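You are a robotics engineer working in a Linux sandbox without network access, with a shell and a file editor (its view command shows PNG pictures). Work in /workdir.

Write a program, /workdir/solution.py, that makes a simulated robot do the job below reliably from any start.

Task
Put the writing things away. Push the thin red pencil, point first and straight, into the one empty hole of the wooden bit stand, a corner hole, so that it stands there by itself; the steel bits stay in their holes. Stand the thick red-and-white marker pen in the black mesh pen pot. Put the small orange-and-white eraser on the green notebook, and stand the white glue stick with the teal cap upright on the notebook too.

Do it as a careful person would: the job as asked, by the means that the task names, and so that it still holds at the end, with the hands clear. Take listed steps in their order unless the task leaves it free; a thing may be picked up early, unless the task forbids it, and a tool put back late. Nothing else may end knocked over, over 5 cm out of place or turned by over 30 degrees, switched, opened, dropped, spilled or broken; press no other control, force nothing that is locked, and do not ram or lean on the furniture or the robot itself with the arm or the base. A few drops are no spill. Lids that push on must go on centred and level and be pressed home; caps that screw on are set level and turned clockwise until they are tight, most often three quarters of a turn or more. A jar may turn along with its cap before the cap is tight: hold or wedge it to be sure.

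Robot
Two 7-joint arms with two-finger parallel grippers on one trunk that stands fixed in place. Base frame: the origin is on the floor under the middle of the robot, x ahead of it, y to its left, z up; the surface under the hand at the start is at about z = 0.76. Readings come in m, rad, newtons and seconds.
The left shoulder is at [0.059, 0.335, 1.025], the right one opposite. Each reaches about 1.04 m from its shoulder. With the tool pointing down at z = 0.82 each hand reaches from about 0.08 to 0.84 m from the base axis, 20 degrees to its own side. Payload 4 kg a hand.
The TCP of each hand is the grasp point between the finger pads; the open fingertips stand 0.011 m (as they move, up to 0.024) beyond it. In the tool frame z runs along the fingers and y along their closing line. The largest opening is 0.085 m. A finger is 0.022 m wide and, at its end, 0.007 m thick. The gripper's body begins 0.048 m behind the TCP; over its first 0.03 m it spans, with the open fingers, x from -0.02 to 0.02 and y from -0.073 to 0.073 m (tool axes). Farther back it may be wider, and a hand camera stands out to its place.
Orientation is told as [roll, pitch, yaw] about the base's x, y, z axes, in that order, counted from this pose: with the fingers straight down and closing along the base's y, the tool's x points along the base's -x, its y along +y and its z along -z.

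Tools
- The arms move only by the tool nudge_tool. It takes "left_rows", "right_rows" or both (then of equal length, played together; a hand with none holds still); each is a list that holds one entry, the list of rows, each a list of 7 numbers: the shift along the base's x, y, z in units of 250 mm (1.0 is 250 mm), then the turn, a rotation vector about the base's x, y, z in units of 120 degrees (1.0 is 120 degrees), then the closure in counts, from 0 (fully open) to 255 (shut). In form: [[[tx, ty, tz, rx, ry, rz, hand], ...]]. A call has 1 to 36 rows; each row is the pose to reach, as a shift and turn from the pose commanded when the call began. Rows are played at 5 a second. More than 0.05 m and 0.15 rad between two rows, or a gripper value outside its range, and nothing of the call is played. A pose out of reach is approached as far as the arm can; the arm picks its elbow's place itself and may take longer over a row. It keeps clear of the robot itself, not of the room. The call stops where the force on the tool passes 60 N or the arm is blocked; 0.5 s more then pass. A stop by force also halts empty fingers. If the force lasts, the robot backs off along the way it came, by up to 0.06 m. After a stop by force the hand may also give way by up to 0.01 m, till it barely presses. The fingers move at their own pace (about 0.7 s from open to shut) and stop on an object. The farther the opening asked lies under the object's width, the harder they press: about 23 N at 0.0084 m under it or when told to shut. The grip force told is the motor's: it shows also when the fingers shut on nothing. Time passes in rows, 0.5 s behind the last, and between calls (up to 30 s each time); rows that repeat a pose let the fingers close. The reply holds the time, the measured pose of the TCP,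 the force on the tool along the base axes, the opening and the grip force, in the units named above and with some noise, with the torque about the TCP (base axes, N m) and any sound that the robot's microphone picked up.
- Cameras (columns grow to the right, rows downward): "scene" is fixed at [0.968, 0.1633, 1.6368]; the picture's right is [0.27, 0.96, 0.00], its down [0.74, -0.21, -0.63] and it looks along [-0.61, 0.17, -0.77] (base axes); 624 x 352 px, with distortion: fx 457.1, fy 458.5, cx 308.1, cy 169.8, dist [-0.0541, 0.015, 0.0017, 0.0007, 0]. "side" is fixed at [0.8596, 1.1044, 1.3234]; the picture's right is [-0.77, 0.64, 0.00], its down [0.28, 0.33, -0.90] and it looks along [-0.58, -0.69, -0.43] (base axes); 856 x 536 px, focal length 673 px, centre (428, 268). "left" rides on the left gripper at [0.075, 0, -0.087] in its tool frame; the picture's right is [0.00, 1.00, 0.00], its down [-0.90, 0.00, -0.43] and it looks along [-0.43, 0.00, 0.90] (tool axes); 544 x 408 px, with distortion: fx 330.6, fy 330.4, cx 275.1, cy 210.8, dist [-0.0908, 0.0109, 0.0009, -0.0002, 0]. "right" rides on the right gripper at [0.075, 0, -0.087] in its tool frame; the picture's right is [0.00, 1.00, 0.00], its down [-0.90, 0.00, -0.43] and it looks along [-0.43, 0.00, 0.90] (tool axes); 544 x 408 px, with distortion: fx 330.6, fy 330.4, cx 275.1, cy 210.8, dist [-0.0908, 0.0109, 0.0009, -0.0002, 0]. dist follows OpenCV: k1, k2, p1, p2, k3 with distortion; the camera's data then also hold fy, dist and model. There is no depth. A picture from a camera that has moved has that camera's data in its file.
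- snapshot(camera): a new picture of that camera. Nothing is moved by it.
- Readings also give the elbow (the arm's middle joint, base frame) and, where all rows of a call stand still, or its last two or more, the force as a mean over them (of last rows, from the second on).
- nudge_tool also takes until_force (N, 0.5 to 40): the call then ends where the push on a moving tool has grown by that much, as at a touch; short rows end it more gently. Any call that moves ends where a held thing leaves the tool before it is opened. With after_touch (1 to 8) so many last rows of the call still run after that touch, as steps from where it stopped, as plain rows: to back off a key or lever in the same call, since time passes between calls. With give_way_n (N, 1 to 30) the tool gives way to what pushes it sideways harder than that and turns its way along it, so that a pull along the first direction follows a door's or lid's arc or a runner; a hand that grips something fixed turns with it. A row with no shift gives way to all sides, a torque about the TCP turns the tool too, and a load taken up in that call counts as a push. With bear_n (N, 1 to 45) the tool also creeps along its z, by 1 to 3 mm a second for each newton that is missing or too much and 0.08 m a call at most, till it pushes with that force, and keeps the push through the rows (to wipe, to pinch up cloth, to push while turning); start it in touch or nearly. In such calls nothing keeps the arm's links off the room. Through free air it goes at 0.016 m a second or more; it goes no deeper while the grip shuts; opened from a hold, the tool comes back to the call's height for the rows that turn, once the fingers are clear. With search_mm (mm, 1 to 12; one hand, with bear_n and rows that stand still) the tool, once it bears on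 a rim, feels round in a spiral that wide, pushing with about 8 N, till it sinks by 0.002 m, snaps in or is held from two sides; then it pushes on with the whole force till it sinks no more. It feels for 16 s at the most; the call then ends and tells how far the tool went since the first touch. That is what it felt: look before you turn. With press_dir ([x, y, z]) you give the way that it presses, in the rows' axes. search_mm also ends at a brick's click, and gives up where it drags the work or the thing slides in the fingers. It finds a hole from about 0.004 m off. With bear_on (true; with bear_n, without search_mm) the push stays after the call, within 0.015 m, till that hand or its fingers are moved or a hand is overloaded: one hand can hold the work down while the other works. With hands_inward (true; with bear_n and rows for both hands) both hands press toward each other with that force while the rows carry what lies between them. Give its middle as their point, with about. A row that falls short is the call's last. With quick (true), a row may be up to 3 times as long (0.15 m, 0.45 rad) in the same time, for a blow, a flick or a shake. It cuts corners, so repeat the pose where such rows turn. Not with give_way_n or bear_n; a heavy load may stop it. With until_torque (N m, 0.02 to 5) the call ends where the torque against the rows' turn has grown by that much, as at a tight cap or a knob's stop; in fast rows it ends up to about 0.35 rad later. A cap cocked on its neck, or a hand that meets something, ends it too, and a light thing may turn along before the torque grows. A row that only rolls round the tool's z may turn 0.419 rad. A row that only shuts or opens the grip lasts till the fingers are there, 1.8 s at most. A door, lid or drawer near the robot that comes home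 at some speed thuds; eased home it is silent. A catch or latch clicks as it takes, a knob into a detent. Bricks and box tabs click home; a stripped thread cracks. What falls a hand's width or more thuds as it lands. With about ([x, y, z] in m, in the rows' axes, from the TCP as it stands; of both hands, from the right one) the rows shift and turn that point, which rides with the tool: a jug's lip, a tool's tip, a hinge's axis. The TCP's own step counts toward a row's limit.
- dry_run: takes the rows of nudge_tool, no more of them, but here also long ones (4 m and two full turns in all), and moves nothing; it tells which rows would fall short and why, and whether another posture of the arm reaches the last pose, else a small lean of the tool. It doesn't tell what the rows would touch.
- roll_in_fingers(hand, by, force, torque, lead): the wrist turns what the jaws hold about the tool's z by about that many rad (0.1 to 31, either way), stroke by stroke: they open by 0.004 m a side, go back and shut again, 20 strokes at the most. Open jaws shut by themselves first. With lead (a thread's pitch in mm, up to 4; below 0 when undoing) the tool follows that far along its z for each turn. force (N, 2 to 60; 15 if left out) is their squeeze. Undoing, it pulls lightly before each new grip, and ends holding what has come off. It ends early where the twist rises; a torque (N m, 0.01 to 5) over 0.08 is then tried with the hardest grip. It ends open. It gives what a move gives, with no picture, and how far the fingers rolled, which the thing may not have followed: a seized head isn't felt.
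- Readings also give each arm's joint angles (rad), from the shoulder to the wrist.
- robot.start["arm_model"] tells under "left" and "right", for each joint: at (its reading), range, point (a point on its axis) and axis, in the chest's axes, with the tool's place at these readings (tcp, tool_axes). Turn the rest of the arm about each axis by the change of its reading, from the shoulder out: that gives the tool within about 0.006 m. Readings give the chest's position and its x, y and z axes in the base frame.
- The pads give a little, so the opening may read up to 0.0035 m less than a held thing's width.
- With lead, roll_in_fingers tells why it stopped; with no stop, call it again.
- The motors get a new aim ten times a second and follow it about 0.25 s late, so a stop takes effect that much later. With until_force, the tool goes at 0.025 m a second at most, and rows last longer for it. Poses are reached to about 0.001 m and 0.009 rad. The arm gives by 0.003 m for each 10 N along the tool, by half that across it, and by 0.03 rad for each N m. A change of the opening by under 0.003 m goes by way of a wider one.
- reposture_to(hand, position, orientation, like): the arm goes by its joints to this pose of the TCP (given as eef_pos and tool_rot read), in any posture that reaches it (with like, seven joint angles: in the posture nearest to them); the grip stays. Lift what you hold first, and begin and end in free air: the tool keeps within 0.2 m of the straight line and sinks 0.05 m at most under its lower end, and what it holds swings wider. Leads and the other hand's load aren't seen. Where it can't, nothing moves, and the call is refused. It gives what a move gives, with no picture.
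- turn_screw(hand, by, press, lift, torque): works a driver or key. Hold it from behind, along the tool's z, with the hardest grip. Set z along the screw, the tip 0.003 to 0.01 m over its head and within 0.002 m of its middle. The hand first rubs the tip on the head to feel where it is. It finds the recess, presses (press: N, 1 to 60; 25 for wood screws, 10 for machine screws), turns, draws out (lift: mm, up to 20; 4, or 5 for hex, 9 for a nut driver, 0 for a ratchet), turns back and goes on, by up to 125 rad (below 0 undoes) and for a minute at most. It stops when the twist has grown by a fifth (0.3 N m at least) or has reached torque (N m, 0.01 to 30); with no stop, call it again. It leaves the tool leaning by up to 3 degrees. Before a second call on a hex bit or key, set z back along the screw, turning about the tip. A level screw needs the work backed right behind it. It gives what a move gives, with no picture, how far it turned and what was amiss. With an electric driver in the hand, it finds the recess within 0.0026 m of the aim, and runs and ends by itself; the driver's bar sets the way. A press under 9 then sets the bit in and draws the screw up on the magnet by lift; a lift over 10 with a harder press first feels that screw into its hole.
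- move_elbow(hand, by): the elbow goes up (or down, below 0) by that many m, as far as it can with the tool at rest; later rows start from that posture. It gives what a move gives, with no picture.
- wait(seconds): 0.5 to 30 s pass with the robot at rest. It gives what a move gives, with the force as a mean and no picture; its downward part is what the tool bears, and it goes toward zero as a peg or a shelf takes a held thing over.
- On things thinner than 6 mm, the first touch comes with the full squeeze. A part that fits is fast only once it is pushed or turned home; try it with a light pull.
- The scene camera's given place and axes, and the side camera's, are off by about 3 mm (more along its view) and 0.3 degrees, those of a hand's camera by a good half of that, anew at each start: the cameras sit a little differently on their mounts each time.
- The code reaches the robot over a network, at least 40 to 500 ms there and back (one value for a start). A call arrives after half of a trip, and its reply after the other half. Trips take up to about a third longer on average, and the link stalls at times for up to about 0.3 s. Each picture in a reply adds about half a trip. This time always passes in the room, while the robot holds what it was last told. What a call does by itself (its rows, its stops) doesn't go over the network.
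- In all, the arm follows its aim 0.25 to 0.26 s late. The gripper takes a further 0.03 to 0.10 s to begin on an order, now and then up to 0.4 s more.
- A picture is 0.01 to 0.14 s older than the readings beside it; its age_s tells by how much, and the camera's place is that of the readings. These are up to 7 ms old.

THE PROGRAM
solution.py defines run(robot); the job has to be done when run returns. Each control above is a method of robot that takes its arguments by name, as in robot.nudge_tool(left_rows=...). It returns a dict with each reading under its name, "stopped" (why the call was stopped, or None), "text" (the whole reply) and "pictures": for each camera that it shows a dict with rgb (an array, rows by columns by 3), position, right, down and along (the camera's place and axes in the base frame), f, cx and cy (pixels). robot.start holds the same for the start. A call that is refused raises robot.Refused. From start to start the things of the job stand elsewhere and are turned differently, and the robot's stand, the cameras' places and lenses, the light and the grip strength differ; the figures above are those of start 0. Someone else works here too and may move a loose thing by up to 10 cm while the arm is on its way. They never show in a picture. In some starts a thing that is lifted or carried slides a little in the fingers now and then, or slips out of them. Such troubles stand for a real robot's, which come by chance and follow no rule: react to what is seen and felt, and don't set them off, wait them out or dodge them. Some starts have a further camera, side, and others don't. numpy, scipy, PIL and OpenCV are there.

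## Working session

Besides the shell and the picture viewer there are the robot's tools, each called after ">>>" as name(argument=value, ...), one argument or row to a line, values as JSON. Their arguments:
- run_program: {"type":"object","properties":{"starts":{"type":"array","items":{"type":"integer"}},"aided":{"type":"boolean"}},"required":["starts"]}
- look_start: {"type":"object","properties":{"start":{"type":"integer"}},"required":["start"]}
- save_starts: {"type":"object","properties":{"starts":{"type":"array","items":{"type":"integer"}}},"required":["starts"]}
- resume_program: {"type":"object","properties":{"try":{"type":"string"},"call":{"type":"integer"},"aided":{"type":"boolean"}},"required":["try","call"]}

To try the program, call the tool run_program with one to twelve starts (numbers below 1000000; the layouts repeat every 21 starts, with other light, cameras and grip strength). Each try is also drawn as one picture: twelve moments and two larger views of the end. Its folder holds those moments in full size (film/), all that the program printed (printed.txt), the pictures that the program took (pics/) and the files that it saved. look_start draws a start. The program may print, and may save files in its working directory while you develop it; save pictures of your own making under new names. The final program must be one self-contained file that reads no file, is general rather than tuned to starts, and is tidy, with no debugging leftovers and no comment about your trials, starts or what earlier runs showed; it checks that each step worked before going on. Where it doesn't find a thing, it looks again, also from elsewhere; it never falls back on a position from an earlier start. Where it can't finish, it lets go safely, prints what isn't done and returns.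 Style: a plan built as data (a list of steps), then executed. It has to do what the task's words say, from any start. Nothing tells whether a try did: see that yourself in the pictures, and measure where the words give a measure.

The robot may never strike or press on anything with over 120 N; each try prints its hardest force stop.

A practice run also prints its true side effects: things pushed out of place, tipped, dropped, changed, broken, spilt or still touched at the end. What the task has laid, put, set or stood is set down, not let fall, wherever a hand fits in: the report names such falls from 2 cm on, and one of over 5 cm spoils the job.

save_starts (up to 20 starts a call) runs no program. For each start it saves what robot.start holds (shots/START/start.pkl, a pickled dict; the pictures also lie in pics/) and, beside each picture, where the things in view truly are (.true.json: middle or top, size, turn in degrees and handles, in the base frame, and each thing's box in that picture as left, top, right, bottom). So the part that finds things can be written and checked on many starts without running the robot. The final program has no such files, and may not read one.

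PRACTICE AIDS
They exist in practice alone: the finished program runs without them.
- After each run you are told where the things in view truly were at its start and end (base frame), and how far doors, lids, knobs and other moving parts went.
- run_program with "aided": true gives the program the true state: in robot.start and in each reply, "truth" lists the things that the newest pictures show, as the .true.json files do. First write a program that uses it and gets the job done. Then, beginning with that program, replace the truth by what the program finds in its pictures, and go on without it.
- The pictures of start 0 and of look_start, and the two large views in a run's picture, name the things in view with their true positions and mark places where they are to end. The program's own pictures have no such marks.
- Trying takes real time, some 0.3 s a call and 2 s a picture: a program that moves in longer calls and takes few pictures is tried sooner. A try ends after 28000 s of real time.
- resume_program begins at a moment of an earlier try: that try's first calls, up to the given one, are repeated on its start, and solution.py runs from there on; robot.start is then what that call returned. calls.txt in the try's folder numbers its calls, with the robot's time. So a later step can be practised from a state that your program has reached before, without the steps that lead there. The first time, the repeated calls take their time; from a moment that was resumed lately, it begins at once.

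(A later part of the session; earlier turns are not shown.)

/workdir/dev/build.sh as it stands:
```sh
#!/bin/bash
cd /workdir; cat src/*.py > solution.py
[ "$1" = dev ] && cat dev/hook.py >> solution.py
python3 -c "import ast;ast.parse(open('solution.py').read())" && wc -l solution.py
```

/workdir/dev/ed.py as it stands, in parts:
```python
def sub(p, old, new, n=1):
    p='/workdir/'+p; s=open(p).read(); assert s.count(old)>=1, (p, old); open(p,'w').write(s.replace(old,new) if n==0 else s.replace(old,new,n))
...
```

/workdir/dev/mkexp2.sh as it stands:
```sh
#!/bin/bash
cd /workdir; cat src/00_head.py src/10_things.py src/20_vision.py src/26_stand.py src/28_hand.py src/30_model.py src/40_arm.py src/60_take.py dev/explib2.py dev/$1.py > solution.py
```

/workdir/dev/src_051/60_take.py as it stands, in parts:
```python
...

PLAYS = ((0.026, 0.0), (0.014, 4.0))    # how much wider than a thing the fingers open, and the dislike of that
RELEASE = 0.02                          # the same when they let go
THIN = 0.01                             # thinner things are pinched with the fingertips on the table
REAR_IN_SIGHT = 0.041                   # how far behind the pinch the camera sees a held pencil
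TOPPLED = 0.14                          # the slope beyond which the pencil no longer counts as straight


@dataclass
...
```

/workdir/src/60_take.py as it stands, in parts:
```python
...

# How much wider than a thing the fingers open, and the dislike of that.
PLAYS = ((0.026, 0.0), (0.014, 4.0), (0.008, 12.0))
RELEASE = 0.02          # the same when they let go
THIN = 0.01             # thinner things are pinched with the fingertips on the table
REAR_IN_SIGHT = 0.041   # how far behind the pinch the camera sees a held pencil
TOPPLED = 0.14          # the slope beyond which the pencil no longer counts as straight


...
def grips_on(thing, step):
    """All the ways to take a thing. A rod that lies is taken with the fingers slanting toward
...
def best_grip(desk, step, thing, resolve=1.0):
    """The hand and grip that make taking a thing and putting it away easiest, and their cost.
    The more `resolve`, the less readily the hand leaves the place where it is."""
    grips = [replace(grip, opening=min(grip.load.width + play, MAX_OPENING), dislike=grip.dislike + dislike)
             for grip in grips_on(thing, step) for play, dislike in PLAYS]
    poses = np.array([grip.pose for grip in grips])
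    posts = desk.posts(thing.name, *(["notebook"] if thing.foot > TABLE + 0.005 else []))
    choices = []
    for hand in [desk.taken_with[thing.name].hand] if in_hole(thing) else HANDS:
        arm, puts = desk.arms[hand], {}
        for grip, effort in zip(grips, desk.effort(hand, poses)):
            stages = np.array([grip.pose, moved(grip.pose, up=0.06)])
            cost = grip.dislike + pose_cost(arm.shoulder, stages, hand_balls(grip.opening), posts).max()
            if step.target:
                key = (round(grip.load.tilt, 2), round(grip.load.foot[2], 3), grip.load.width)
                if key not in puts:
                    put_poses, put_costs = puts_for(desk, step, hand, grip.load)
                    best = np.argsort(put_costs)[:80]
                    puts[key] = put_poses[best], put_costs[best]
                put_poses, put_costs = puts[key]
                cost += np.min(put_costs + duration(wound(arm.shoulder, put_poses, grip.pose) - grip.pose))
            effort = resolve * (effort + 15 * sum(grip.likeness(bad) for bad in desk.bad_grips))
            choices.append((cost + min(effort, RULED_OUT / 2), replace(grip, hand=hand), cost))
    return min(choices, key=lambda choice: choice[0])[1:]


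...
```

```bash
cd /workdir && cut -c1-150 runs/052_start206/log.txt | head -90
```

```text
>>> ['arm_model', 'chest axes', 'chest position', 'pictures', 'stopped', 'taken', 'text', 'time_s', 'truth']
    see pencil 0.90 [0.376 0.383] err [1 4 -0] -0.4
    see marker 0.96 [0.321 0.552] err [1 2 0] -0.4
    see glue 0.93 [0.284 0.278] up err [1 -19 0]
    see eraser 0.99 [0.321 0.880] err [3 2 0] -1.3
    see notebook 0.99 [0.554 0.580] err [4 1 0] 0.8
    see stand 0.95 [0.420 0.384] err [0 4 0] -1.3
    see pot 0.91 [0.392 0.204] up err [-2 2 0]
    best_route to [0.42 0.44 0.91 -1.57 0.20] cost 1.2 cpu 0.3
#2 t42.7 nudge l n7 p[0.4203 0.4397 0.9098] y-90 t11 w0.0853 f[0.7 0.4 -0.4] q[-0.8 1.9 0.2 1.0 1.7]
#3 snap left
    see stand 0.97 [0.420 0.383] err [0 3 0] -0.4
    see stand 0.68 [0.420 0.381] err [0 1 0] -1.9
    emptiness [0.61 -0.05 -0.02 0.02] true 0 cpu 0.0
    best_route to [0.39 0.26 1.01 -1.57 0.20] cost 1.4 cpu 0.3
#5 t45.6 nudge l n8 p[0.3914 0.2594 1.0082] y-90 t12 w0.0853 f[0.0 0.0 0.8] q[-0.9 1.9 -0.0 1.1 1.4]
#6 snap left
    see pot 0.69 [0.396 0.204] up err [2 2 0]
    see glue 0.90 [0.284 0.298] up err [1 1 0]
#7 snap left
#8 snap scene
#9 snap side
    see pencil 0.91 [0.375 0.382] err [0 3 -0] -0.6
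    best_grip left [0.37 0.44 0.79 -1.56 0.79] w0.0076 cost 85.2 cpu 0.1
    best_route to [0.37 0.47 0.90 -1.56 0.45] cost 1.6 cpu 0.4
#11 t49.8 nudge l n9 p[0.3749 0.4735 0.8996] y-90 t26 w0.0151 f[0.7 -0.6 0.2] q[-0.8 1.8 0.0 1.1 2.1]
#12 snap left
    see pencil 0.99 [0.376 0.382] err [1 3 -0] -0.4
    best_grip left [0.38 0.44 0.79 -1.56 0.79] w0.0076 cost 104.8 cpu 0.1
    best_grip left [0.38 0.46 0.79 -1.56 0.00] w0.0076 cost 18.2 cpu 0.1
    best_route to [0.38 0.41 0.93 -1.56 0.00] cost 0.8 cpu 0.4
#14 t52.5 nudge l n6 p[0.3764 0.4064 0.9251] y-89 t0 w0.022 f[-0.7 0.5 0.4] q[-0.7 2.1 0.2 0.9 1.5]
#15 snap left
    see pencil 0.86 [0.376 0.381] err [1 2 -0] -0.4
    best_grip left [0.38 0.46 0.79 -1.56 0.00] w0.0076 cost 18.6 cpu 0.1
    best_route to [0.38 0.46 0.80 -1.56 0.00] cost 0.9 cpu 0.3
#17 t55.1 nudge l n6 p[0.3750 0.4589 0.8051] y-90 t0 w0.022 f[0.5 -0.5 -0.5] q[-0.5 2.2 0.5 0.5 1.4]
#18 snap left
    see pencil 0.80 [0.375 0.381] err [0 2 -0] -1.9
    best_grip left [0.38 0.46 0.79 -1.59 0.00] w0.0076 cost 22.4 cpu 0.1
#19 t58.1 nudge l n10 uf p[0.3770 0.4584 0.7840] y-91 t-0 w0.022 f[0.8 0.1 1.1] q[-0.4 2.2 0.6 0.5 1.4] STOP stopped in row 10 (left hand): the force 
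#20 t59.1 nudge l n1 p[0.3769 0.4584 0.7842] y-91 t-0 w0.0076 f[-1.2 -0.1 0.2] q[-0.4 2.2 0.6 0.5 1.4]
#21 t60.5 nudge l n4 p[0.3769 0.4581 0.8249] y-91 t-0 w0.0076 f[-0.8 -1.0 0.7] q[-0.6 2.1 0.5 0.6 1.5]
    best_grip left [0.34 0.31 0.79 2.09 0.79] w0.0076 cost 123.9 cpu 0.1
    best_grip left [0.34 0.38 0.79 -2.09 0.61] w0.0076 cost 23.1 cpu 0.1
    best_grip left [0.32 0.39 0.79 -1.57 0.79] w0.0076 cost 7.5 cpu 0.1
    best_grip left [0.30 0.39 0.79 -1.05 0.79] w0.0076 cost 10.8 cpu 0.1
    best_grip left [0.38 0.34 0.79 1.56 0.79] w0.0076 cost 123.7 cpu 0.1
    best_grip left [0.38 0.44 0.79 -1.58 0.79] w0.0076 cost 112.5 cpu 0.1
    best_route to [0.32 0.43 0.82 -1.57 -0.00] cost 2.2 cpu 0.4
#23 t63.0 nudge l n5 p[0.3190 0.4278 0.8235] y-90 t0 w0.0076 f[-0.4 -0.3 0.1] q[-0.6 2.3 0.5 0.5 1.4]
#24 t66.9 nudge l n20 uf p[0.3195 0.4274 0.7844] y-90 t-0 w0.0076 f[1.1 0.0 0.3] q[-0.4 2.4 0.6 0.3 1.3] STOP stopped in row 17 (left hand): the force
    see pencil 1.00 [0.319 0.350] err [-56 -29 -0] -1.3
#25 t67.9 nudge l n1 p[0.3195 0.4274 0.7844] y-90 t-0 w0.0277 f[0.0 -0.6 -0.1] q[-0.4 2.4 0.6 0.3 1.3]
#26 t69.3 nudge l n4 p[0.3194 0.4284 0.8142] y-90 t-0 w0.0277 f[0.8 0.5 0.4] q[-0.5 2.4 0.5 0.4 1.4]
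    lay_anew LAID ANEW cpu 0.8
    best_grip left [0.32 0.39 0.79 -1.58 0.79] w0.0076 cost 7.5 cpu 0.1
    best_route to [0.32 0.44 0.90 -1.58 0.45] cost 1.0 cpu 0.4
#28 t72.0 nudge l n7 p[0.3198 0.4412 0.8983] y-90 t26 w0.0338 f[-0.3 -0.5 0.2] q[-0.9 2.0 0.1 1.0 2.0]
#29 snap left
      TRUTH pencil [0.375 0.379 0.764] -> [0.319 0.349 0.764] yaw -89.0->-90.0 tilt 36 z [0.758, 0.769]
    see pencil 0.96 [0.320 0.351] err [1 2 -0] 0.2
    best_grip left [0.32 0.39 0.79 -1.57 0.79] w0.0076 cost 7.5 cpu 0.1
    best_route to [0.32 0.39 0.80 -1.57 0.79] cost 2.0 cpu 0.4
#31 t74.6 nudge l n6 p[0.3192 0.3945 0.8049] y-90 t45 w0.0338 f[0.4 -0.4 1.0] q[-0.8 2.1 0.1 0.8 2.1]
#32 snap left
    see pencil 0.98 [0.320 0.351] err [1 2 -0] 0.9
    best_grip left [0.32 0.39 0.79 -1.56 0.79] w0.0076 cost 7.5 cpu 0.1
#33 t77.6 nudge l n10 uf p[0.3199 0.3952 0.7841] y-89 t45 w0.0338 f[0.7 1.2 1.3] q[-0.8 2.1 0.1 0.8 2.1] STOP stopped in row 10 (left hand): the force
#34 t78.8 nudge l n1 p[0.3204 0.3953 0.7848] y-89 t45 w0.0072 f[0.5 0.7 2.5] q[-0.8 2.1 0.1 0.8 2.1]
#35 snap left
    paint_ends [-62.63 73.08 -1.65 -0.73] cpu 0.0
#36 t80.4 nudge l n4 p[0.3199 0.3946 0.8243] y-89 t45 w0.0072 f[0.2 0.6 -0.3] q[-0.9 2.1 0.1 0.9 2.1]
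    best_route to [0.43 0.50 0.94 1.54 -0.78] cost 7.3 cpu 0.4
#38 t84.7 nudge l n15 p[0.3812 0.5053 0.9633] y5 t-10 w0.0072 f[-0.1 0.1 -0.1] q[-0.4 1.7 0.2 1.2 0.2]
#39 t88.1 nudge l n14 p[0.4284 0.4996 0.9380] y88 t-45 w0.0072 f[0.5 0.7 0.4] q[-0.2 1.4 -0.4 1.6 -0.7]
#40 snap left
      TRUTH pencil [0.321 0.348 0.764] -> [0.428 0.479 0.891] yaw -89.0->0.0 tilt 90 z [0.805, 0.977]
    centre_hole 0.91 shift [-3.6 -2.1] err [-1.9 -1.0] cpu 0.0
    emptiness [0.15] true 0 cpu 0.0
    see stand 0.68 [0.417 0.379] err [-3 -1 0] -1.9
    paint_ends [-62.56 73.65 -1.05 -0.16] cpu 0.0
    WATCH lean [-0.60 -0.60] tip [0.4282 0.4800 0.8061] centre [0.4273 0.4791 0.8921] true ([0.428, 0.479, 0.891], 0.0, [0.805, 0.977]) hole [0.407, 0
#41 t89.7 nudge l n4 p[0.3958 0.4479 0.9376] y88 t-45 w0.0072 f[-0.2 0.1 0.3] q[-0.2 1.7 -0.4 1.4 -0.6]
#42 t92.6 nudge l n14 uf p[0.3951 0.4487 0.9118] y88 t-45 w0.0072 f[-0.6 -0.7 0.6] q[-0.2 1.7 -0.4 1.4 -0.6] STOP stopped in row 12 (left hand): the f
#43 snap left
      TRUTH pencil [0.428 0.479 0.891] -> [0.395 0.428 0.865] yaw 0.0->-83.0 tilt 90 z [0.779, 0.951]
    paint_ends [-62.07 74.04 -0.83 -0.91] cpu 0.0
    WATCH lean [0.24 -0.06] tip [0.3930 0.4278 0.7796] centre [0.3934 0.4277 0.8656] true ([0.395, 0.428, 0.865], -83.0, [0.779, 0.951]) hole [0.407, 
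    centre_hole 0.95 shift [0.3 0.0] err [-1.6 -1.0] cpu 0.0
```

```bash
cd /workdir && python - <<'E'
import sys; sys.path.insert(0,'dev')
from ed import sub
p='src/60_take.py'
sub(p,'''# How much wider than a thing the fingers open, and the dislike of that.
PLAYS = ((0.026, 0.0), (0.014, 4.0), (0.008, 12.0))
RELEASE = 0.02          # the same when they let go
THIN = 0.01             # thinner things are pinched with the fingertips on the table
REAR_IN_SIGHT = 0.041   # how far behind the pinch the camera sees a held pencil
TOPPLED = 0.14          # the slope beyond which the pencil no longer counts as straight
''','''PLAYS = ((0.026, 0.0), (0.014, 4.0))    # how much wider than a thing the fingers open, and the dislike of that
TIGHT_PLAYS = (*PLAYS, (0.008, 12.0))   # the same when they only get it out of an awkward place
RELEASE = 0.02                          # how much wider they open to let go
THIN = 0.01                             # thinner things are pinched with the fingertips on the table
REAR_IN_SIGHT = 0.041                   # how far behind the pinch the camera sees a held pencil
TOPPLED = 0.14                          # the slope beyond which the pencil no longer counts as straight
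''')
sub(p,'for grip in grips_on(thing, step) for play, dislike in PLAYS]','for grip in grips_on(thing, step) for play, dislike in (PLAYS if step.target else TIGHT_PLAYS)]')
E
dev/build.sh dev; awk 'length>120{print FILENAME": "FNR}' src/*.py; cat dev/sum.py | head -40
```

```text
2018 solution.py
# one line per run folder: printed messages, time, final truth
import sys,glob,re,pickle,numpy as np
for d in sorted(glob.glob(f'/workdir/runs/{sys.argv[1]}_start*'),key=lambda d:int(d.split('start')[-1])):
    log=open(d+'/log.txt').read(); t=re.findall(r'#\d+ t([\d.]+)',log)
    msgs=[]; now=0
    for l in log.splitlines():
        m=re.match(r'#(\d+) t([\d.]+)',l)
        if m: now=f'#{m[1]}'
        if l.startswith('>>>'): msgs.append(f"{now} {l[3:].strip()}")
        if 'LAID ANEW' in l: msgs.append(f'{now} ANEW')
        if 'Traceback' in l: msgs.append('CRASH')
    print(d.split('/')[-1],t[-1] if t else '', 'lost',log.count('LOST'),'dry',log.count(' dry '),'|','; '.join(msgs))
```

>>> run_program(
  starts=[206,208,213,214,215,216,217,218,219,220,221,222],
  aided=true,
)

```text
start 206: the program ran to its end; ended at 236 s after 170 calls; force stops 0; side effects: none; picture: runs/053_start206/film.png
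truly, at the start (base frame, m): pencil middle [0.32, 0.35, 0.764], turned -90.0 degrees; stand hole for the size eight star bit top [0.407, 0.428, 0.77], turned -90.0 degrees; marker pen middle [0.32, 0.55, 0.769], turned -90.0 degrees; pen pot middle [0.394, 0.202, 0.809], turned 10.0 degrees; eraser middle [0.318, 0.878, 0.766], turned 28.0 degrees; notebook middle [0.55, 0.579, 0.766], turned -6.0 degrees; glue stick middle [0.283, 0.297, 0.808], turned 32.0 degrees; two millimetre hex bit middle [0.433, 0.428, 0.783], turned 0.0 degrees; two and a half millimetre hex bit middle [0.433, 0.404, 0.783], turned 0.0 degrees; size ten star bit middle [0.407, 0.404, 0.783], turned 0.0 degrees; three millimetre hex bit middle [0.433, 0.38, 0.783], turned 0.0 degrees; size fifteen star bit middle [0.407, 0.38, 0.783], turned 0.0 degrees; cross screwdriver middle [0.604, 0.415, 0.771], turned 3.0 degrees; bit stand middle [0.42, 0.38, 0.769], turned -90.0 degrees; four millimetre hex bit middle [0.433, 0.356, 0.783], turned 0.0 degrees; size twenty star bit middle [0.407, 0.356, 0.783], turned 0.0 degrees
truly, at the end (base frame, m): pencil middle [0.412, 0.431, 0.856], turned -153.0 degrees; stand hole for the size eight star bit top [0.408, 0.429, 0.77], turned -90.0 degrees; marker pen middle [0.392, 0.199, 0.831], turned -88.0 degrees; pen pot middle [0.394, 0.202, 0.809], turned 10.0 degrees; eraser middle [0.526, 0.632, 0.779], turned 55.0 degrees; notebook middle [0.55, 0.579, 0.766], turned -6.0 degrees; glue stick middle [0.521, 0.557, 0.821], turned -1.0 degrees
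  the pencil slipped out of the fingers
  the marker slipped out of the fingers
  the marker slipped out of the fingers

start 208: the program ran to its end; ended at 156 s after 111 calls; force stops 0; side effects: none; picture: runs/053_start208/film.png
truly, at the start (base frame, m): pencil middle [0.544, 0.021, 0.764], turned -135.0 degrees; stand hole for the size eight star bit top [0.661, 0.015, 0.77], turned -135.0 degrees; marker pen middle [0.686, 0.163, 0.769], turned -135.0 degrees; pen pot middle [0.4, -0.081, 0.809], turned -59.0 degrees; eraser middle [0.617, 0.153, 0.766], turned 51.0 degrees; notebook middle [0.881, 0.038, 0.766], turned -136.0 degrees; glue stick middle [0.37, -0.192, 0.808], turned -119.0 degrees; size ten star bit middle [0.644, -0.002, 0.783], turned -45.0 degrees; size fifteen star bit middle [0.627, -0.019, 0.783], turned -45.0 degrees; size twenty star bit middle [0.61, -0.036, 0.783], turned -45.0 degrees; small cross bit middle [0.593, -0.053, 0.783], turned -45.0 degrees; two millimetre hex bit middle [0.68, -0.004, 0.783], turned -45.0 degrees; two and a half millimetre hex bit middle [0.663, -0.021, 0.783], turned -45.0 degrees; bit stand middle [0.636, -0.028, 0.769], turned -135.0 degrees; three millimetre hex bit middle [0.646, -0.037, 0.783], turned -45.0 degrees; right slotted screw middle [0.6, -0.297, 0.777], turned -129.0 degrees
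truly, at the end (base frame, m): pencil middle [0.663, 0.013, 0.856], turned 157.0 degrees; stand hole for the size eight star bit top [0.661, 0.015, 0.77], turned -135.0 degrees; marker pen middle [0.403, -0.079, 0.831], turned -116.0 degrees; pen pot middle [0.4, -0.081, 0.809], turned -59.0 degrees; eraser middle [0.871, 0.091, 0.779], turned 14.0 degrees; notebook middle [0.881, 0.038, 0.766], turned -136.0 degrees; glue stick middle [0.893, 0.018, 0.821], turned -179.0 degrees

start 213: the program ran to its end; ended at 207 s after 102 calls; force stops 0; side effects: none; picture: runs/053_start213/film.png
truly, at the start (base frame, m): pencil middle [0.58, -0.014, 0.764], turned -135.0 degrees; stand hole for the size eight star bit top [0.697, -0.02, 0.77], turned -135.0 degrees; marker pen middle [0.721, 0.127, 0.769], turned -135.0 degrees; pen pot middle [0.354, -0.182, 0.809], turned 43.0 degrees; eraser middle [0.873, 0.152, 0.766], turned -66.0 degrees; notebook middle [0.964, -0.115, 0.766], turned -150.0 degrees; glue stick middle [0.535, -0.183, 0.808], turned -143.0 degrees; size twenty star bit middle [0.646, -0.071, 0.783], turned -45.0 degrees; small cross bit middle [0.629, -0.088, 0.783], turned -45.0 degrees; size fifteen star bit middle [0.663, -0.054, 0.783], turned -45.0 degrees
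truly, at the end (base frame, m): pencil middle [0.698, -0.026, 0.856], turned 105.0 degrees; stand hole for the size eight star bit top [0.697, -0.021, 0.77], turned -135.0 degrees; marker pen middle [0.352, -0.181, 0.831], turned -133.0 degrees; pen pot middle [0.354, -0.182, 0.809], turned 43.0 degrees; eraser middle [0.915, -0.092, 0.779], turned -46.0 degrees; notebook middle [0.964, -0.115, 0.766], turned -150.0 degrees; glue stick middle [0.958, -0.173, 0.821], turned 142.0 degrees

start 214: the program ran to its end; ended at 162 s after 99 calls; force stops 0; side effects: none; picture: runs/053_start214/film.png
truly, at the start (base frame, m): pencil middle [0.509, 0.057, 0.764], turned -135.0 degrees; stand hole for the size eight star bit top [0.626, 0.05, 0.77], turned -135.0 degrees; marker pen middle [0.651, 0.198, 0.769], turned -135.0 degrees; pen pot middle [0.414, -0.187, 0.809], turned 49.0 degrees; eraser middle [0.843, 0.456, 0.766], turned -116.0 degrees; notebook middle [0.919, -0.022, 0.766], turned -51.0 degrees; glue stick middle [0.365, -0.133, 0.808], turned -35.0 degrees; right slotted screw middle [0.564, -0.261, 0.777], turned -129.0 degrees; right cross screw middle [0.594, -0.224, 0.777], turned -129.0 degrees; left cross screw middle [0.61, -0.205, 0.777], turned -129.0 degrees; screw test block middle [0.587, -0.233, 0.77], turned -129.0 degrees; small cross bit middle [0.558, -0.018, 0.783], turned -45.0 degrees; size fifteen star bit middle [0.592, 0.016, 0.783], turned -45.0 degrees; narrow flat bit middle [0.576, -0.036, 0.783], turned -45.0 degrees; size twenty star bit middle [0.575, -0.001, 0.783], turned -45.0 degrees; size ten star bit middle [0.609, 0.033, 0.783], turned -45.0 degrees
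truly, at the end (base frame, m): pencil middle [0.629, 0.045, 0.856], turned 113.0 degrees; stand hole for the size eight star bit top [0.628, 0.048, 0.77], turned -136.0 degrees; marker pen middle [0.415, -0.182, 0.831], turned -117.0 degrees; pen pot middle [0.414, -0.187, 0.809], turned 49.0 degrees; eraser middle [0.866, -0.038, 0.779], turned 160.0 degrees; notebook middle [0.919, -0.022, 0.766], turned -51.0 degrees; glue stick middle [0.919, 0.014, 0.821], turned -9.0 degrees; right lamp switch middle [0.571, -0.947, 1.124], turned to 9.0 degrees (shut -9.0, open 9.0); ring light switch middle [0.61, -0.907, 1.124], turned to 9.0 degrees (shut -9.0, open 9.0); left lamp switch middle [0.65, -0.868, 1.124], turned to 9.0 degrees (shut -9.0, open 9.0)
truly, parts that move: right lamp switch turns from -9 (shut) to 9 (open) degrees: 9 at the start, 9 to 9 on the way, 9 at the end; ring light switch turns from -9 (shut) to 9 (open) degrees: 9 at the start, 9 to 9 on the way, 9 at the end; left lamp switch turns from -9 (shut) to 9 (open) degrees: 9 at the start, 9 to 9 on the way, 9 at the end

start 215: the program ran to its end; ended at 524 s after 251 calls; force stops 0; side effects: none; picture: runs/053_start215/film.png
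truly, at the start (base frame, m): pencil middle [0.37, 0.4, 0.764], turned -90.0 degrees; stand hole for the size eight star bit top [0.457, 0.478, 0.77], turned -90.0 degrees; marker pen middle [0.37, 0.6, 0.769], turned -90.0 degrees; pen pot middle [0.458, 0.158, 0.809], turned 9.0 degrees; eraser middle [0.438, 0.936, 0.766], turned -68.0 degrees; notebook middle [0.543, 0.717, 0.766], turned -9.0 degrees; glue stick middle [0.3, 0.142, 0.808], turned 18.0 degrees; two millimetre hex bit middle [0.483, 0.478, 0.783], turned 0.0 degrees; size ten star bit middle [0.457, 0.454, 0.783], turned 0.0 degrees; two and a half millimetre hex bit middle [0.483, 0.454, 0.783], turned 0.0 degrees; size fifteen star bit middle [0.457, 0.43, 0.783], turned 0.0 degrees; three millimetre hex bit middle [0.483, 0.43, 0.783], turned 0.0 degrees; bit stand middle [0.47, 0.43, 0.769], turned -90.0 degrees; size twenty star bit middle [0.457, 0.406, 0.783], turned 0.0 degrees; four millimetre hex bit middle [0.483, 0.406, 0.783], turned 0.0 degrees; small cross bit middle [0.457, 0.382, 0.783], turned 0.0 degrees
truly, at the end (base frame, m): pencil middle [0.348, 0.337, 0.764], turned 90.0 degrees; stand hole for the size eight star bit top [0.457, 0.478, 0.77], turned -90.0 degrees; marker pen middle [0.37, 0.6, 0.769], turned -90.0 degrees; pen pot middle [0.458, 0.158, 0.809], turned 9.0 degrees; eraser middle [0.438, 0.936, 0.766], turned -68.0 degrees; notebook middle [0.543, 0.717, 0.766], turned -9.0 degrees; glue stick middle [0.3, 0.142, 0.808], turned 18.0 degrees
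  the pencil slipped out of the fingers
  the pencil slipped out of the fingers
  the pencil slipped out of the fingers
  the pencil doesn't stay where it was seen
  the pencil doesn't stay where it was seen
  the pencil doesn't stay where it was seen
ABORT

start 216: the program ran to its end; ended at 523 s after 323 calls; force stops 0; side effects: none; picture: runs/053_start216/film.png
truly, at the start (base frame, m): pencil middle [0.37, 0.4, 0.764], turned -90.0 degrees; stand hole for the size eight star bit top [0.457, 0.478, 0.77], turned -90.0 degrees; marker pen middle [0.37, 0.6, 0.769], turned -90.0 degrees; pen pot middle [0.483, 0.148, 0.809], turned 71.0 degrees; eraser middle [0.519, 0.877, 0.766], turned 43.0 degrees; notebook middle [0.654, 0.596, 0.766], turned -86.0 degrees; glue stick middle [0.438, 0.255, 0.808], turned 176.0 degrees; two millimetre hex bit middle [0.483, 0.478, 0.783], turned 0.0 degrees; size ten star bit middle [0.457, 0.454, 0.783], turned 0.0 degrees; two and a half millimetre hex bit middle [0.483, 0.454, 0.783], turned 0.0 degrees; size fifteen star bit middle [0.457, 0.43, 0.783], turned 0.0 degrees; three millimetre hex bit middle [0.483, 0.43, 0.783], turned 0.0 degrees; size twenty star bit middle [0.457, 0.406, 0.783], turned 0.0 degrees; bit stand middle [0.47, 0.43, 0.769], turned -90.0 degrees; four millimetre hex bit middle [0.483, 0.406, 0.783], turned 0.0 degrees; small cross bit middle [0.457, 0.382, 0.783], turned 0.0 degrees
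truly, at the end (base frame, m): pencil middle [0.449, 0.483, 0.856], turned -22.0 degrees; stand hole for the size eight star bit top [0.452, 0.481, 0.77], turned -88.0 degrees; marker pen middle [0.525, 0.536, 0.777], turned 29.0 degrees; pen pot middle [0.483, 0.148, 0.809], turned 71.0 degrees; eraser middle [0.519, 0.877, 0.766], turned 43.0 degrees; notebook middle [0.654, 0.596, 0.766], turned -86.0 degrees; glue stick middle [0.438, 0.255, 0.808], turned 176.0 degrees; two millimetre hex bit middle [0.478, 0.482, 0.783], turned 1.0 degrees; two and a half millimetre hex bit middle [0.479, 0.458, 0.783], turned 1.0 degrees; three millimetre hex bit middle [0.48, 0.434, 0.783], turned 1.0 degrees; bit stand middle [0.467, 0.433, 0.769], turned -88.0 degrees; four millimetre hex bit middle [0.48, 0.41, 0.783], turned 2.0 degrees; cross screwdriver middle [0.654, 0.465, 0.771], turned 3.0 degrees; size twenty star bit middle [0.455, 0.409, 0.783], turned 2.0 degrees; narrow flat bit middle [0.481, 0.386, 0.783], turned 2.0 degrees; small cross bit middle [0.455, 0.385, 0.783], turned 2.0 degrees
  the pencil didn't stand by itself
  the pencil slipped out of the fingers
  the pencil slipped out of the fingers
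  the marker slipped out of the fingers
  the marker doesn't stay where it was seen
  the marker doesn't stay where it was seen
  the marker doesn't stay where it was seen
  the marker doesn't stay where it was seen
ABORT

start 217: the program ran to its end; ended at 217 s after 150 calls; force stops 0; side effects: none; picture: runs/053_start217/film.png
truly, at the start (base frame, m): pencil middle [0.544, 0.092, 0.764], turned -135.0 degrees; stand hole for the size eight star bit top [0.661, 0.086, 0.77], turned -135.0 degrees; marker pen middle [0.686, 0.233, 0.769], turned -135.0 degrees; pen pot middle [0.38, -0.02, 0.809], turned -106.0 degrees; eraser middle [0.928, 0.424, 0.766], turned 153.0 degrees; notebook middle [0.9, 0.192, 0.766], turned -37.0 degrees; glue stick middle [0.417, -0.112, 0.808], turned -82.0 degrees; small cross bit middle [0.593, 0.018, 0.783], turned -45.0 degrees
truly, at the end (base frame, m): pencil middle [0.66, 0.091, 0.856], turned -112.0 degrees; stand hole for the size eight star bit top [0.659, 0.087, 0.77], turned -134.0 degrees; marker pen middle [0.378, -0.021, 0.831], turned -117.0 degrees; pen pot middle [0.38, -0.02, 0.809], turned -106.0 degrees; eraser middle [0.898, 0.133, 0.779], turned 129.0 degrees; notebook middle [0.9, 0.192, 0.766], turned -37.0 degrees; glue stick middle [0.875, 0.206, 0.821], turned -117.0 degrees; right lamp switch middle [0.606, -0.911, 1.124], turned to 9.0 degrees (shut -9.0, open 9.0); ring light switch middle [0.646, -0.872, 1.124], turned to 9.0 degrees (shut -9.0, open 9.0)
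truly, parts that move: right lamp switch turns from -9 (shut) to 9 (open) degrees: 9 at the start, 9 to 9 on the way, 9 at the end; ring light switch turns from -9 (shut) to 9 (open) degrees: 9 at the start, 9 to 9 on the way, 9 at the end
  the pencil slipped out of the fingers

start 218: the program ran to its end; ended at 189 s after 106 calls; force stops 0; side effects: none; picture: runs/053_start218/film.png
truly, at the start (base frame, m): pencil middle [0.544, 0.021, 0.764], turned -135.0 degrees; stand hole for the size eight star bit top [0.661, 0.015, 0.77], turned -135.0 degrees; marker pen middle [0.686, 0.163, 0.769], turned -135.0 degrees; pen pot middle [0.434, -0.247, 0.809], turned 50.0 degrees; eraser middle [0.834, 0.32, 0.766], turned -123.0 degrees; notebook middle [0.909, 0.123, 0.766], turned -32.0 degrees; glue stick middle [0.528, -0.113, 0.808], turned 35.0 degrees; small cross bit middle [0.593, -0.053, 0.783], turned -45.0 degrees; narrow flat bit middle [0.612, -0.071, 0.783], turned -45.0 degrees; size twenty star bit middle [0.61, -0.036, 0.783], turned -45.0 degrees; four millimetre hex bit middle [0.629, -0.054, 0.783], turned -45.0 degrees; screw test block middle [0.622, -0.269, 0.77], turned -129.0 degrees; size fifteen star bit middle [0.627, -0.019, 0.783], turned -45.0 degrees; three millimetre hex bit middle [0.646, -0.037, 0.783], turned -45.0 degrees; bit stand middle [0.636, -0.028, 0.769], turned -135.0 degrees; size ten star bit middle [0.644, -0.002, 0.783], turned -45.0 degrees
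truly, at the end (base frame, m): pencil middle [0.663, 0.008, 0.856], turned 119.0 degrees; stand hole for the size eight star bit top [0.662, 0.013, 0.77], turned -136.0 degrees; marker pen middle [0.434, -0.244, 0.831], turned -103.0 degrees; pen pot middle [0.434, -0.247, 0.809], turned 50.0 degrees; eraser middle [0.881, 0.08, 0.779], turned 178.0 degrees; notebook middle [0.909, 0.123, 0.766], turned -32.0 degrees; glue stick middle [0.923, 0.139, 0.821], turned 109.0 degrees; right lamp switch middle [0.606, -0.982, 1.124], turned to 9.0 degrees (shut -9.0, open 9.0)
truly, parts that move: right lamp switch turns from -9 (shut) to 9 (open) degrees: 9 at the start, 9 to 9 on the way, 9 at the end

start 219: the program ran to its end; ended at 150 s after 101 calls; force stops 0; side effects: none; picture: runs/053_start219/film.png
truly, at the start (base frame, m): pencil middle [0.544, 0.092, 0.764], turned -135.0 degrees; stand hole for the size eight star bit top [0.661, 0.086, 0.77], turned -135.0 degrees; marker pen middle [0.686, 0.233, 0.769], turned -135.0 degrees; pen pot middle [0.312, -0.093, 0.809], turned 25.0 degrees; eraser middle [0.792, 0.348, 0.766], turned -107.0 degrees; notebook middle [0.897, 0.198, 0.766], turned -125.0 degrees; glue stick middle [0.487, -0.126, 0.808], turned -2.0 degrees; small cross bit middle [0.593, 0.018, 0.783], turned -45.0 degrees; narrow flat bit middle [0.612, -0.001, 0.783], turned -45.0 degrees; screw test block middle [0.622, -0.198, 0.77], turned -129.0 degrees; size twenty star bit middle [0.61, 0.035, 0.783], turned -45.0 degrees; four millimetre hex bit middle [0.629, 0.016, 0.783], turned -45.0 degrees; size fifteen star bit middle [0.627, 0.052, 0.783], turned -45.0 degrees; three millimetre hex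 bit middle [0.646, 0.033, 0.783], turned -45.0 degrees; bit stand middle [0.636, 0.043, 0.769], turned -135.0 degrees; magnetic bit handle middle [0.713, -0.126, 0.771], turned -44.0 degrees
truly, at the end (base frame, m): pencil middle [0.663, 0.082, 0.856], turned 120.0 degrees; stand hole for the size eight star bit top [0.662, 0.085, 0.77], turned -136.0 degrees; marker pen middle [0.308, -0.093, 0.831], turned -130.0 degrees; pen pot middle [0.312, -0.093, 0.809], turned 25.0 degrees; eraser middle [0.851, 0.224, 0.779], turned -140.0 degrees; notebook middle [0.897, 0.198, 0.766], turned -125.0 degrees; glue stick middle [0.913, 0.184, 0.821], turned 84.0 degrees; right lamp switch middle [0.606, -0.911, 1.124], turned to 9.0 degrees (shut -9.0, open 9.0); ring light switch middle [0.646, -0.872, 1.124], turned to 9.0 degrees (shut -9.0, open 9.0)
truly, parts that move: right lamp switch turns from -9 (shut) to 9 (open) degrees: 9 at the start, 9 to 9 on the way, 9 at the end; ring light switch turns from -9 (shut) to 9 (open) degrees: 9 at the start, 9 to 9 on the way, 9 at the end

start 220: the program ran to its end; ended at 202 s after 129 calls; force stops 0; side effects: none; picture: runs/053_start220/film.png
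truly, at the start (base frame, m): pencil middle [0.52, -0.15, 0.764], turned -90.0 degrees; stand hole for the size eight star bit top [0.607, -0.072, 0.77], turned -90.0 degrees; marker pen middle [0.52, 0.05, 0.769], turned -90.0 degrees; pen pot middle [0.476, -0.353, 0.809], turned -156.0 degrees; eraser middle [0.654, 0.412, 0.766], turned 15.0 degrees; notebook middle [0.797, 0.076, 0.766], turned 80.0 degrees; glue stick middle [0.519, -0.44, 0.808], turned 6.0 degrees; small cross bit middle [0.607, -0.168, 0.783], turned 0.0 degrees; size twenty star bit middle [0.607, -0.144, 0.783], turned 0.0 degrees; size fifteen star bit middle [0.607, -0.12, 0.783], turned 0.0 degrees; narrow flat bit middle [0.633, -0.168, 0.783], turned 0.0 degrees; size ten star bit middle [0.607, -0.096, 0.783], turned 0.0 degrees; four millimetre hex bit middle [0.633, -0.144, 0.783], turned 0.0 degrees; three millimetre hex bit middle [0.633, -0.12, 0.783], turned 0.0 degrees; bit stand middle [0.62, -0.12, 0.769], turned -90.0 degrees; two and a half millimetre hex bit middle [0.633, -0.096, 0.783], turned 0.0 degrees
truly, at the end (base frame, m): pencil middle [0.611, -0.075, 0.856], turned 140.0 degrees; stand hole for the size eight star bit top [0.608, -0.072, 0.77], turned -91.0 degrees; marker pen middle [0.473, -0.353, 0.831], turned -86.0 degrees; pen pot middle [0.476, -0.353, 0.809], turned -156.0 degrees; eraser middle [0.747, 0.087, 0.779], turned -42.0 degrees; notebook middle [0.797, 0.076, 0.766], turned 80.0 degrees; glue stick middle [0.817, 0.077, 0.821], turned -93.0 degrees
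truly, parts that move: calliper slide slides from 0 (shut) to 100 (open) mm: -0 at the start, -0 to -0 on the way, -0 at the end
  the eraser slipped out of the fingers

start 221: the program ran to its end; ended at 255 s after 153 calls; force stops 0; side effects: none; picture: runs/053_start221/film.png
truly, at the start (base frame, m): pencil middle [0.42, 0.4, 0.764], turned -90.0 degrees; stand hole for the size eight star bit top [0.507, 0.478, 0.77], turned -90.0 degrees; marker pen middle [0.42, 0.6, 0.769], turned -90.0 degrees; pen pot middle [0.497, 0.101, 0.809], turned 36.0 degrees; eraser middle [0.429, 0.833, 0.766], turned -17.0 degrees; notebook middle [0.703, 0.67, 0.766], turned -87.0 degrees; glue stick middle [0.469, 0.259, 0.808], turned 85.0 degrees; two millimetre hex bit middle [0.533, 0.478, 0.783], turned 0.0 degrees; size ten star bit middle [0.507, 0.454, 0.783], turned 0.0 degrees; two and a half millimetre hex bit middle [0.533, 0.454, 0.783], turned 0.0 degrees; size fifteen star bit middle [0.507, 0.43, 0.783], turned 0.0 degrees; three millimetre hex bit middle [0.533, 0.43, 0.783], turned 0.0 degrees; bit stand middle [0.52, 0.43, 0.769], turned -90.0 degrees; size twenty star bit middle [0.507, 0.406, 0.783], turned 0.0 degrees; four millimetre hex bit middle [0.533, 0.406, 0.783], turned 0.0 degrees; small cross bit middle [0.507, 0.382, 0.783], turned 0.0 degrees
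truly, at the end (base frame, m): pencil middle [0.512, 0.48, 0.856], turned -174.0 degrees; stand hole for the size eight star bit top [0.508, 0.479, 0.77], turned -91.0 degrees; marker pen middle [0.496, 0.1, 0.831], turned -71.0 degrees; pen pot middle [0.497, 0.101, 0.809], turned 36.0 degrees; eraser middle [0.655, 0.632, 0.779], turned -11.0 degrees; notebook middle [0.703, 0.67, 0.766], turned -87.0 degrees; glue stick middle [0.728, 0.672, 0.821], turned 175.0 degrees
  the pencil slipped out of the fingers
  the marker slipped out of the fingers
  the eraser slipped out of the fingers

start 222: the program ran to its end; ended at 213 s after 134 calls; force stops 0; side effects: none; picture: runs/053_start222/film.png
truly, at the start (base frame, m): pencil middle [0.32, 0.45, 0.764], turned -90.0 degrees; stand hole for the size eight star bit top [0.407, 0.528, 0.77], turned -90.0 degrees; marker pen middle [0.32, 0.65, 0.769], turned -90.0 degrees; pen pot middle [0.33, 0.221, 0.809], turned 152.0 degrees; eraser middle [0.355, 0.925, 0.766], turned -94.0 degrees; notebook middle [0.676, 0.694, 0.766], turned 113.0 degrees; glue stick middle [0.441, 0.154, 0.808], turned 52.0 degrees; small cross bit middle [0.407, 0.432, 0.783], turned 0.0 degrees; size twenty star bit middle [0.407, 0.456, 0.783], turned 0.0 degrees; size fifteen star bit middle [0.407, 0.48, 0.783], turned 0.0 degrees; four millimetre hex bit middle [0.433, 0.456, 0.783], turned 0.0 degrees; three millimetre hex bit middle [0.433, 0.48, 0.783], turned 0.0 degrees; size ten star bit middle [0.407, 0.504, 0.783], turned 0.0 degrees; two and a half millimetre hex bit middle [0.433, 0.504, 0.783], turned 0.0 degrees; bit stand middle [0.42, 0.48, 0.769], turned -90.0 degrees; two millimetre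 hex bit middle [0.433, 0.528, 0.783], turned 0.0 degrees
truly, at the end (base frame, m): pencil middle [0.403, 0.53, 0.856], turned -17.0 degrees; stand hole for the size eight star bit top [0.406, 0.528, 0.77], turned -89.0 degrees; marker pen middle [0.332, 0.222, 0.831], turned -109.0 degrees; pen pot middle [0.33, 0.221, 0.809], turned 152.0 degrees; eraser middle [0.647, 0.685, 0.779], turned -158.0 degrees; notebook middle [0.676, 0.694, 0.766], turned 113.0 degrees; glue stick middle [0.721, 0.719, 0.821], turned 22.0 degrees; two millimetre hex bit middle [0.432, 0.529, 0.783], turned 0.0 degrees
  the eraser slipped out of the fingers
  the glue slipped out of the fingers
```

```bash
cd /workdir && grep -n ">>>" runs/053_start215/log.txt; awk '/>>>/{c++} c>=3' runs/053_start215/log.txt | cut -c1-135 | head -60
```

```text
33:>>>   the pencil slipped out of the fingers
73:>>>   the pencil slipped out of the fingers
154:>>>   the pencil slipped out of the fingers
239:>>>   the pencil doesn't stay where it was seen
318:>>>   the pencil doesn't stay where it was seen
400:>>>   the pencil doesn't stay where it was seen
457:>>> ABORT
>>>   the pencil slipped out of the fingers
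#74 t126.5 nudge l n1 p[0.3497 0.2921 0.8241] y90 t45 w0.0297 f[0.3 0.0 0.7] q[0.2 2.1 0.6 1.0 -2.7]
#75 t128.4 nudge l n5 p[0.3501 0.2919 0.8944] y90 t45 w0.0297 f[0.1 -0.4 1.1] q[0.2 2.0 0.5 1.2 -2.6]
#76 snap left
    find_in_hole 0.54 lean [-0.136 0.461] err [97 181 81] cpu 0.0
    see pencil 0.83 [0.347 0.337] err [-1 -0 -0] 0.2
    best_grip left [0.35 0.29 0.79 1.57 0.79] w0.0076 cost 9.1 cpu 0.1
    best_route to [0.35 0.21 0.87 1.57 0.70] cost 1.1 cpu 0.4
#78 t132.1 nudge l n5 p[0.3464 0.2144 0.8709] y90 t40 w0.0343 f[0.1 -0.1 0.8] q[0.1 1.9 0.4 1.2 -2.7]
#79 snap left
    find_in_hole 0.60 lean [-0.461 -0.136] err [69 130 81] cpu 0.0
    see pencil 0.79 [0.346 0.337] err [-2 -0 -0] 0.2
    best_grip left [0.35 0.29 0.79 1.57 0.79] w0.0076 cost 9.2 cpu 0.1
    best_route to [0.35 0.29 0.80 1.57 0.79] cost 1.9 cpu 0.4
#81 t136.0 nudge l n6 p[0.3475 0.2934 0.8056] y90 t45 w0.0343 f[0.3 -0.1 0.0] q[0.2 2.1 0.6 0.9 -2.8]
#82 snap left
    find_in_hole 0.60 lean [-0.219 -0.411] err [90 106 82] cpu 0.0
    see pencil 0.73 [0.349 0.265] err [1 -72 -0] 179.8
    best_grip left [0.35 0.31 0.79 -1.57 0.79] w0.0076 cost 7.3 cpu 0.1
    best_route to [0.35 0.39 0.87 -1.57 0.70] cost 6.3 cpu 0.4
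#84 t142.0 nudge l n14 p[0.4323 0.4026 1.0689] y-9 t32 w0.0343 f[0.8 0.2 0.1] q[1.0 2.1 0.6 0.9 -0.3]
#85 t145.5 nudge l n13 p[0.3500 0.3876 0.8724] y-90 t40 w0.0343 f[-0.2 0.2 -0.2] q[1.4 2.1 0.8 1.4 1.0]
#86 snap left
    find_in_hole 0.60 lean [-0.461 -0.136] err [69 130 81] cpu 0.0
    see pencil 0.99 [0.348 0.336] err [-0 -1 -0] -0.2
    best_grip left [0.35 0.29 0.79 1.57 0.79] w0.0076 cost 9.2 cpu 0.1
    best_route to [0.35 0.21 0.87 1.57 0.70] cost 6.1 cpu 0.4
#88 t151.1 nudge l n14 p[0.3944 0.3095 1.0655] y9 t41 w0.0343 f[-0.7 -0.2 0.7] q[0.1 2.3 0.7 0.7 -1.0]
#89 t154.9 nudge l n13 p[0.3470 0.2137 0.8731] y89 t40 w0.0343 f[0.3 -0.2 -0.5] q[-0.3 1.9 0.6 1.3 -2.9]
#90 snap left
    find_in_hole 0.60 lean [-0.461 -0.136] err [69 130 81] cpu 0.0
    see pencil 0.78 [0.346 0.337] err [-2 -0 -0] 0.2
    best_grip left [0.35 0.29 0.79 1.57 0.79] w0.0076 cost 9.3 cpu 0.1
    best_route to [0.35 0.29 0.80 1.57 0.79] cost 1.9 cpu 0.4
#92 t158.7 nudge l n6 p[0.3463 0.2931 0.8039] y90 t45 w0.0343 f[-1.0 0.5 -0.3] q[-0.0 2.1 0.7 1.0 -2.9]
#93 snap left
    find_in_hole 0.60 lean [-0.136 -0.461] err [97 102 81] cpu 0.0
    LOST pencil 0.72 shows 0.86 err [-1 -27 -0] -179.8
#94 snap left
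    find_in_hole 0.60 lean [-0.136 -0.461] err [97 102 81] cpu 0.0
    see pencil 0.72 [0.349 0.311] err [1 -26 -0] 179.8
    best_grip left [0.35 0.35 0.79 -1.57 0.79] w0.0076 cost 7.0 cpu 0.1
    best_route to [0.35 0.43 0.87 -1.57 0.70] cost 6.6 cpu 0.5
#96 t165.5 nudge l n14 p[0.4453 0.4109 1.0604] y-1 t30 w0.0343 f[-0.2 -0.5 0.7] q[1.1 2.1 0.5 0.8 -0.2]
#97 t169.3 nudge l n14 p[0.3485 0.4342 0.8713] y-90 t40 w0.0343 f[-0.1 0.0 -0.8] q[1.4 2.0 0.8 1.4 1.2]
#98 snap left
    find_in_hole 0.65 lean [-0.374 -0.239] err [75 115 83] cpu 0.0
    see pencil 0.98 [0.347 0.336] err [-1 -1 -0] 0.4
    best_grip left [0.35 0.29 0.79 1.58 0.79] w0.0076 cost 8.9 cpu 0.1
    best_route to [0.35 0.29 0.80 1.58 0.79] cost 7.1 cpu 0.4
#100 t174.8 nudge l n14 p[0.3335 0.3943 1.0677] y8 t30 w0.0343 f[0.2 -0.8 0.5] q[0.4 2.2 0.4 0.9 -0.4]
#101 t179.1 nudge l n14 p[0.3459 0.2928 0.8035] y90 t45 w0.0343 f[-0.3 0.7 -0.2] q[-0.1 2.1 0.7 1.0 -2.9]
#102 snap left
    find_in_hole 0.60 lean [-0.164 -0.438] err [95 104 82] cpu 0.0
    LOST pencil 0.72 shows 0.86 err [-1 -26 -0] -179.8
#103 snap left
    find_in_hole 0.60 lean [-0.164 -0.438] err [95 104 82] cpu 0.0
    see pencil 0.74 [0.349 0.311] err [1 -26 -0] -180.0
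    best_grip left [0.35 0.35 0.79 -1.57 0.79] w0.0076 cost 7.0 cpu 0.1
    best_route to [0.35 0.43 0.87 -1.57 0.70] cost 6.6 cpu 0.5
```

```bash
cd /workdir && grep -n ">>>" runs/053_start216/log.txt; awk '/>>>/{c++} c>=4' runs/053_start216/log.txt | cut -c1-135 | head -64
```

```text
102:>>>   the pencil didn't stand by itself
121:>>>   the pencil slipped out of the fingers
145:>>>   the pencil slipped out of the fingers
240:>>>   the marker slipped out of the fingers
318:>>>   the marker doesn't stay where it was seen
383:>>>   the marker doesn't stay where it was seen
453:>>>   the marker doesn't stay where it was seen
518:>>>   the marker doesn't stay where it was seen
553:>>> ABORT
>>>   the marker slipped out of the fingers
#133 t194.4 nudge l n1 p[0.5236 0.5418 1.0312] y23 t7 w0.0301 f[0.1 0.2 0.0] q[0.6 1.4 -0.3 1.2 0.3]
#134 snap left
      TRUTH marker [0.362 0.600 0.768] -> [0.525 0.536 0.777] yaw -90.0->29.0 tilt 33 z [0.755, 0.799]
    see marker 1.00 [0.523 0.538] err [-2 2 -8] -0.7
    best_grip left [0.57 0.56 0.79 -2.65 0.45] w0.018 cost 135.9 cpu 0.0
    best_route to [0.51 0.53 0.98 0.52 0.00] cost 0.4 cpu 0.3
#136 t196.9 nudge l n4 p[0.5089 0.5317 0.9774] y30 t0 w0.0301 f[-0.1 0.7 0.0] q[0.6 1.5 -0.3 1.2 0.2]
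#137 snap left
    see marker 0.97 [0.522 0.537] err [-3 1 -8] -0.7
    best_grip left [0.57 0.56 0.79 -2.65 0.45] w0.018 cost 135.9 cpu 0.0
    best_grip left [0.51 0.53 0.79 3.64 0.60] w0.018 cost 9.5 cpu 0.1
    best_route to [0.57 0.56 0.93 3.64 0.20] cost 8.1 cpu 0.3
#139 t201.7 nudge l n14 p[0.5449 0.5493 0.9491] y128 t6 w0.044 f[0.9 0.2 -1.1] q[1.0 1.3 -0.6 1.4 -1.4]
#140 t205.0 nudge l n13 p[0.5718 0.5628 0.9276] y-152 t11 w0.044 f[0.7 -0.2 0.5] q[1.2 1.0 -0.8 1.8 -2.7]
#141 snap left
    see marker 0.99 [0.525 0.539] err [0 3 -8] -0.9
    best_grip left [0.51 0.53 0.79 3.63 0.60] w0.018 cost 8.3 cpu 0.1
    best_route to [0.51 0.53 0.82 -2.65 0.60] cost 4.1 cpu 0.3
#143 t208.1 nudge l n6 p[0.5120 0.5333 0.8140] y-152 t35 w0.044 f[0.3 -0.1 0.5] q[1.1 0.9 -0.8 2.0 -2.7]
#144 snap left
    LOST marker 0.70 shows 0.14 err [63 61 5] -158.5
#145 snap left
    see marker 0.75 [0.598 0.574] err [73 38 5] 175.9
    best_grip left [0.60 0.57 0.80 -2.71 0.00] w0.018 cost 3.8 cpu 0.1
    best_route to [0.62 0.58 0.95 -2.71 0.00] cost 4.1 cpu 0.3
#147 t212.0 nudge l n8 p[0.6196 0.5823 0.9493] y-155 t-0 w0.044 f[-0.4 0.2 -0.2] q[1.2 1.0 -0.9 1.6 -2.7]
#148 snap left
    see marker 0.86 [0.526 0.540] err [1 4 -8] -1.0
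    see notebook 0.94 [0.654 0.592] err [0 -4 0] 1.2
    best_grip left [0.53 0.54 0.79 0.49 0.00] w0.018 cost 15.1 cpu 0.1
    best_route to [0.51 0.53 0.94 -5.79 0.00] cost 4.9 cpu 0.3
#150 t216.5 nudge l n13 p[0.5529 0.5524 0.9417] y111 t-0 w0.044 f[0.3 1.0 -0.2] q[0.9 1.3 -0.6 1.3 -1.1]
#151 t219.9 nudge l n13 p[0.5064 0.5301 0.9365] y28 t0 w0.044 f[-0.2 0.4 0.7] q[0.6 1.5 -0.3 1.1 0.2]
#152 snap left
    see marker 0.99 [0.523 0.538] err [-2 2 -8] -0.5
    best_grip left [0.51 0.53 0.79 3.64 0.60] w0.018 cost 9.1 cpu 0.1
    best_route to [0.51 0.53 0.82 3.64 0.60] cost 8.4 cpu 0.3
#154 t224.6 nudge l n14 p[0.5208 0.5547 0.9147] y128 t17 w0.044 f[-0.7 0.7 0.1] q[1.1 1.4 -0.5 1.3 -1.4]
#155 t227.9 nudge l n13 p[0.5109 0.5309 0.8144] y-152 t34 w0.044 f[0.4 0.1 -0.9] q[1.2 0.9 -0.9 2.0 -2.7]
#156 snap left
    LOST marker 0.73 shows 0.29 err [-166 -137 -8] 19.0
#157 snap left
    see marker 0.73 [0.597 0.577] err [72 41 5] 179.3
    best_grip left [0.60 0.58 0.80 -2.65 0.00] w0.018 cost 3.4 cpu 0.1
    best_route to [0.62 0.59 0.95 -2.65 0.00] cost 4.5 cpu 0.3
#159 t231.8 nudge l n8 p[0.6187 0.5873 0.9499] y-152 t0 w0.044 f[-0.6 -0.2 -0.2] q[1.3 1.0 -1.0 1.7 -2.7]
#160 snap left
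    see marker 0.86 [0.527 0.541] err [2 5 -8] -1.6
    see notebook 0.96 [0.654 0.593] err [-0 -3 0] -1.6
    best_grip left [0.53 0.54 0.79 0.48 0.00] w0.018 cost 17.7 cpu 0.1
    best_route to [0.51 0.53 0.94 -5.80 0.00] cost 5.0 cpu 0.3
#162 t236.6 nudge l n14 p[0.5540 0.5558 0.9413] y108 t-0 w0.0321 f[0.3 -0.6 0.2] q[1.0 1.3 -0.7 1.4 -1.0]
#163 t239.9 nudge l n13 p[0.5080 0.5309 0.9366] y28 t0 w0.0321 f[0.2 -0.5 -0.1] q[0.7 1.5 -0.4 1.2 0.3]
#164 snap left
    see marker 0.98 [0.521 0.537] err [-4 1 -8] -0.5
    best_grip left [0.51 0.53 0.79 3.64 0.60] w0.018 cost 9.6 cpu 0.2
    best_route to [0.51 0.53 0.82 3.64 0.60] cost 8.4 cpu 0.3
#166 t244.6 nudge l n14 p[0.5211 0.5558 0.9138] y128 t17 w0.044 f[-0.4 -1.1 -0.6] q[1.2 1.4 -0.6 1.3 -1.4]
#167 t247.9 nudge l n13 p[0.5090 0.5297 0.8156] y-152 t34 w0.044 f[0.6 -0.1 0.1] q[1.2 0.9 -0.9 2.0 -2.7]
#168 snap left
    LOST marker 0.73 shows 0.36 err [-149 -135 -8] 29.9
#169 snap left
    see marker 0.73 [0.374 0.402] err [-151 -134 -8] 28.0
```

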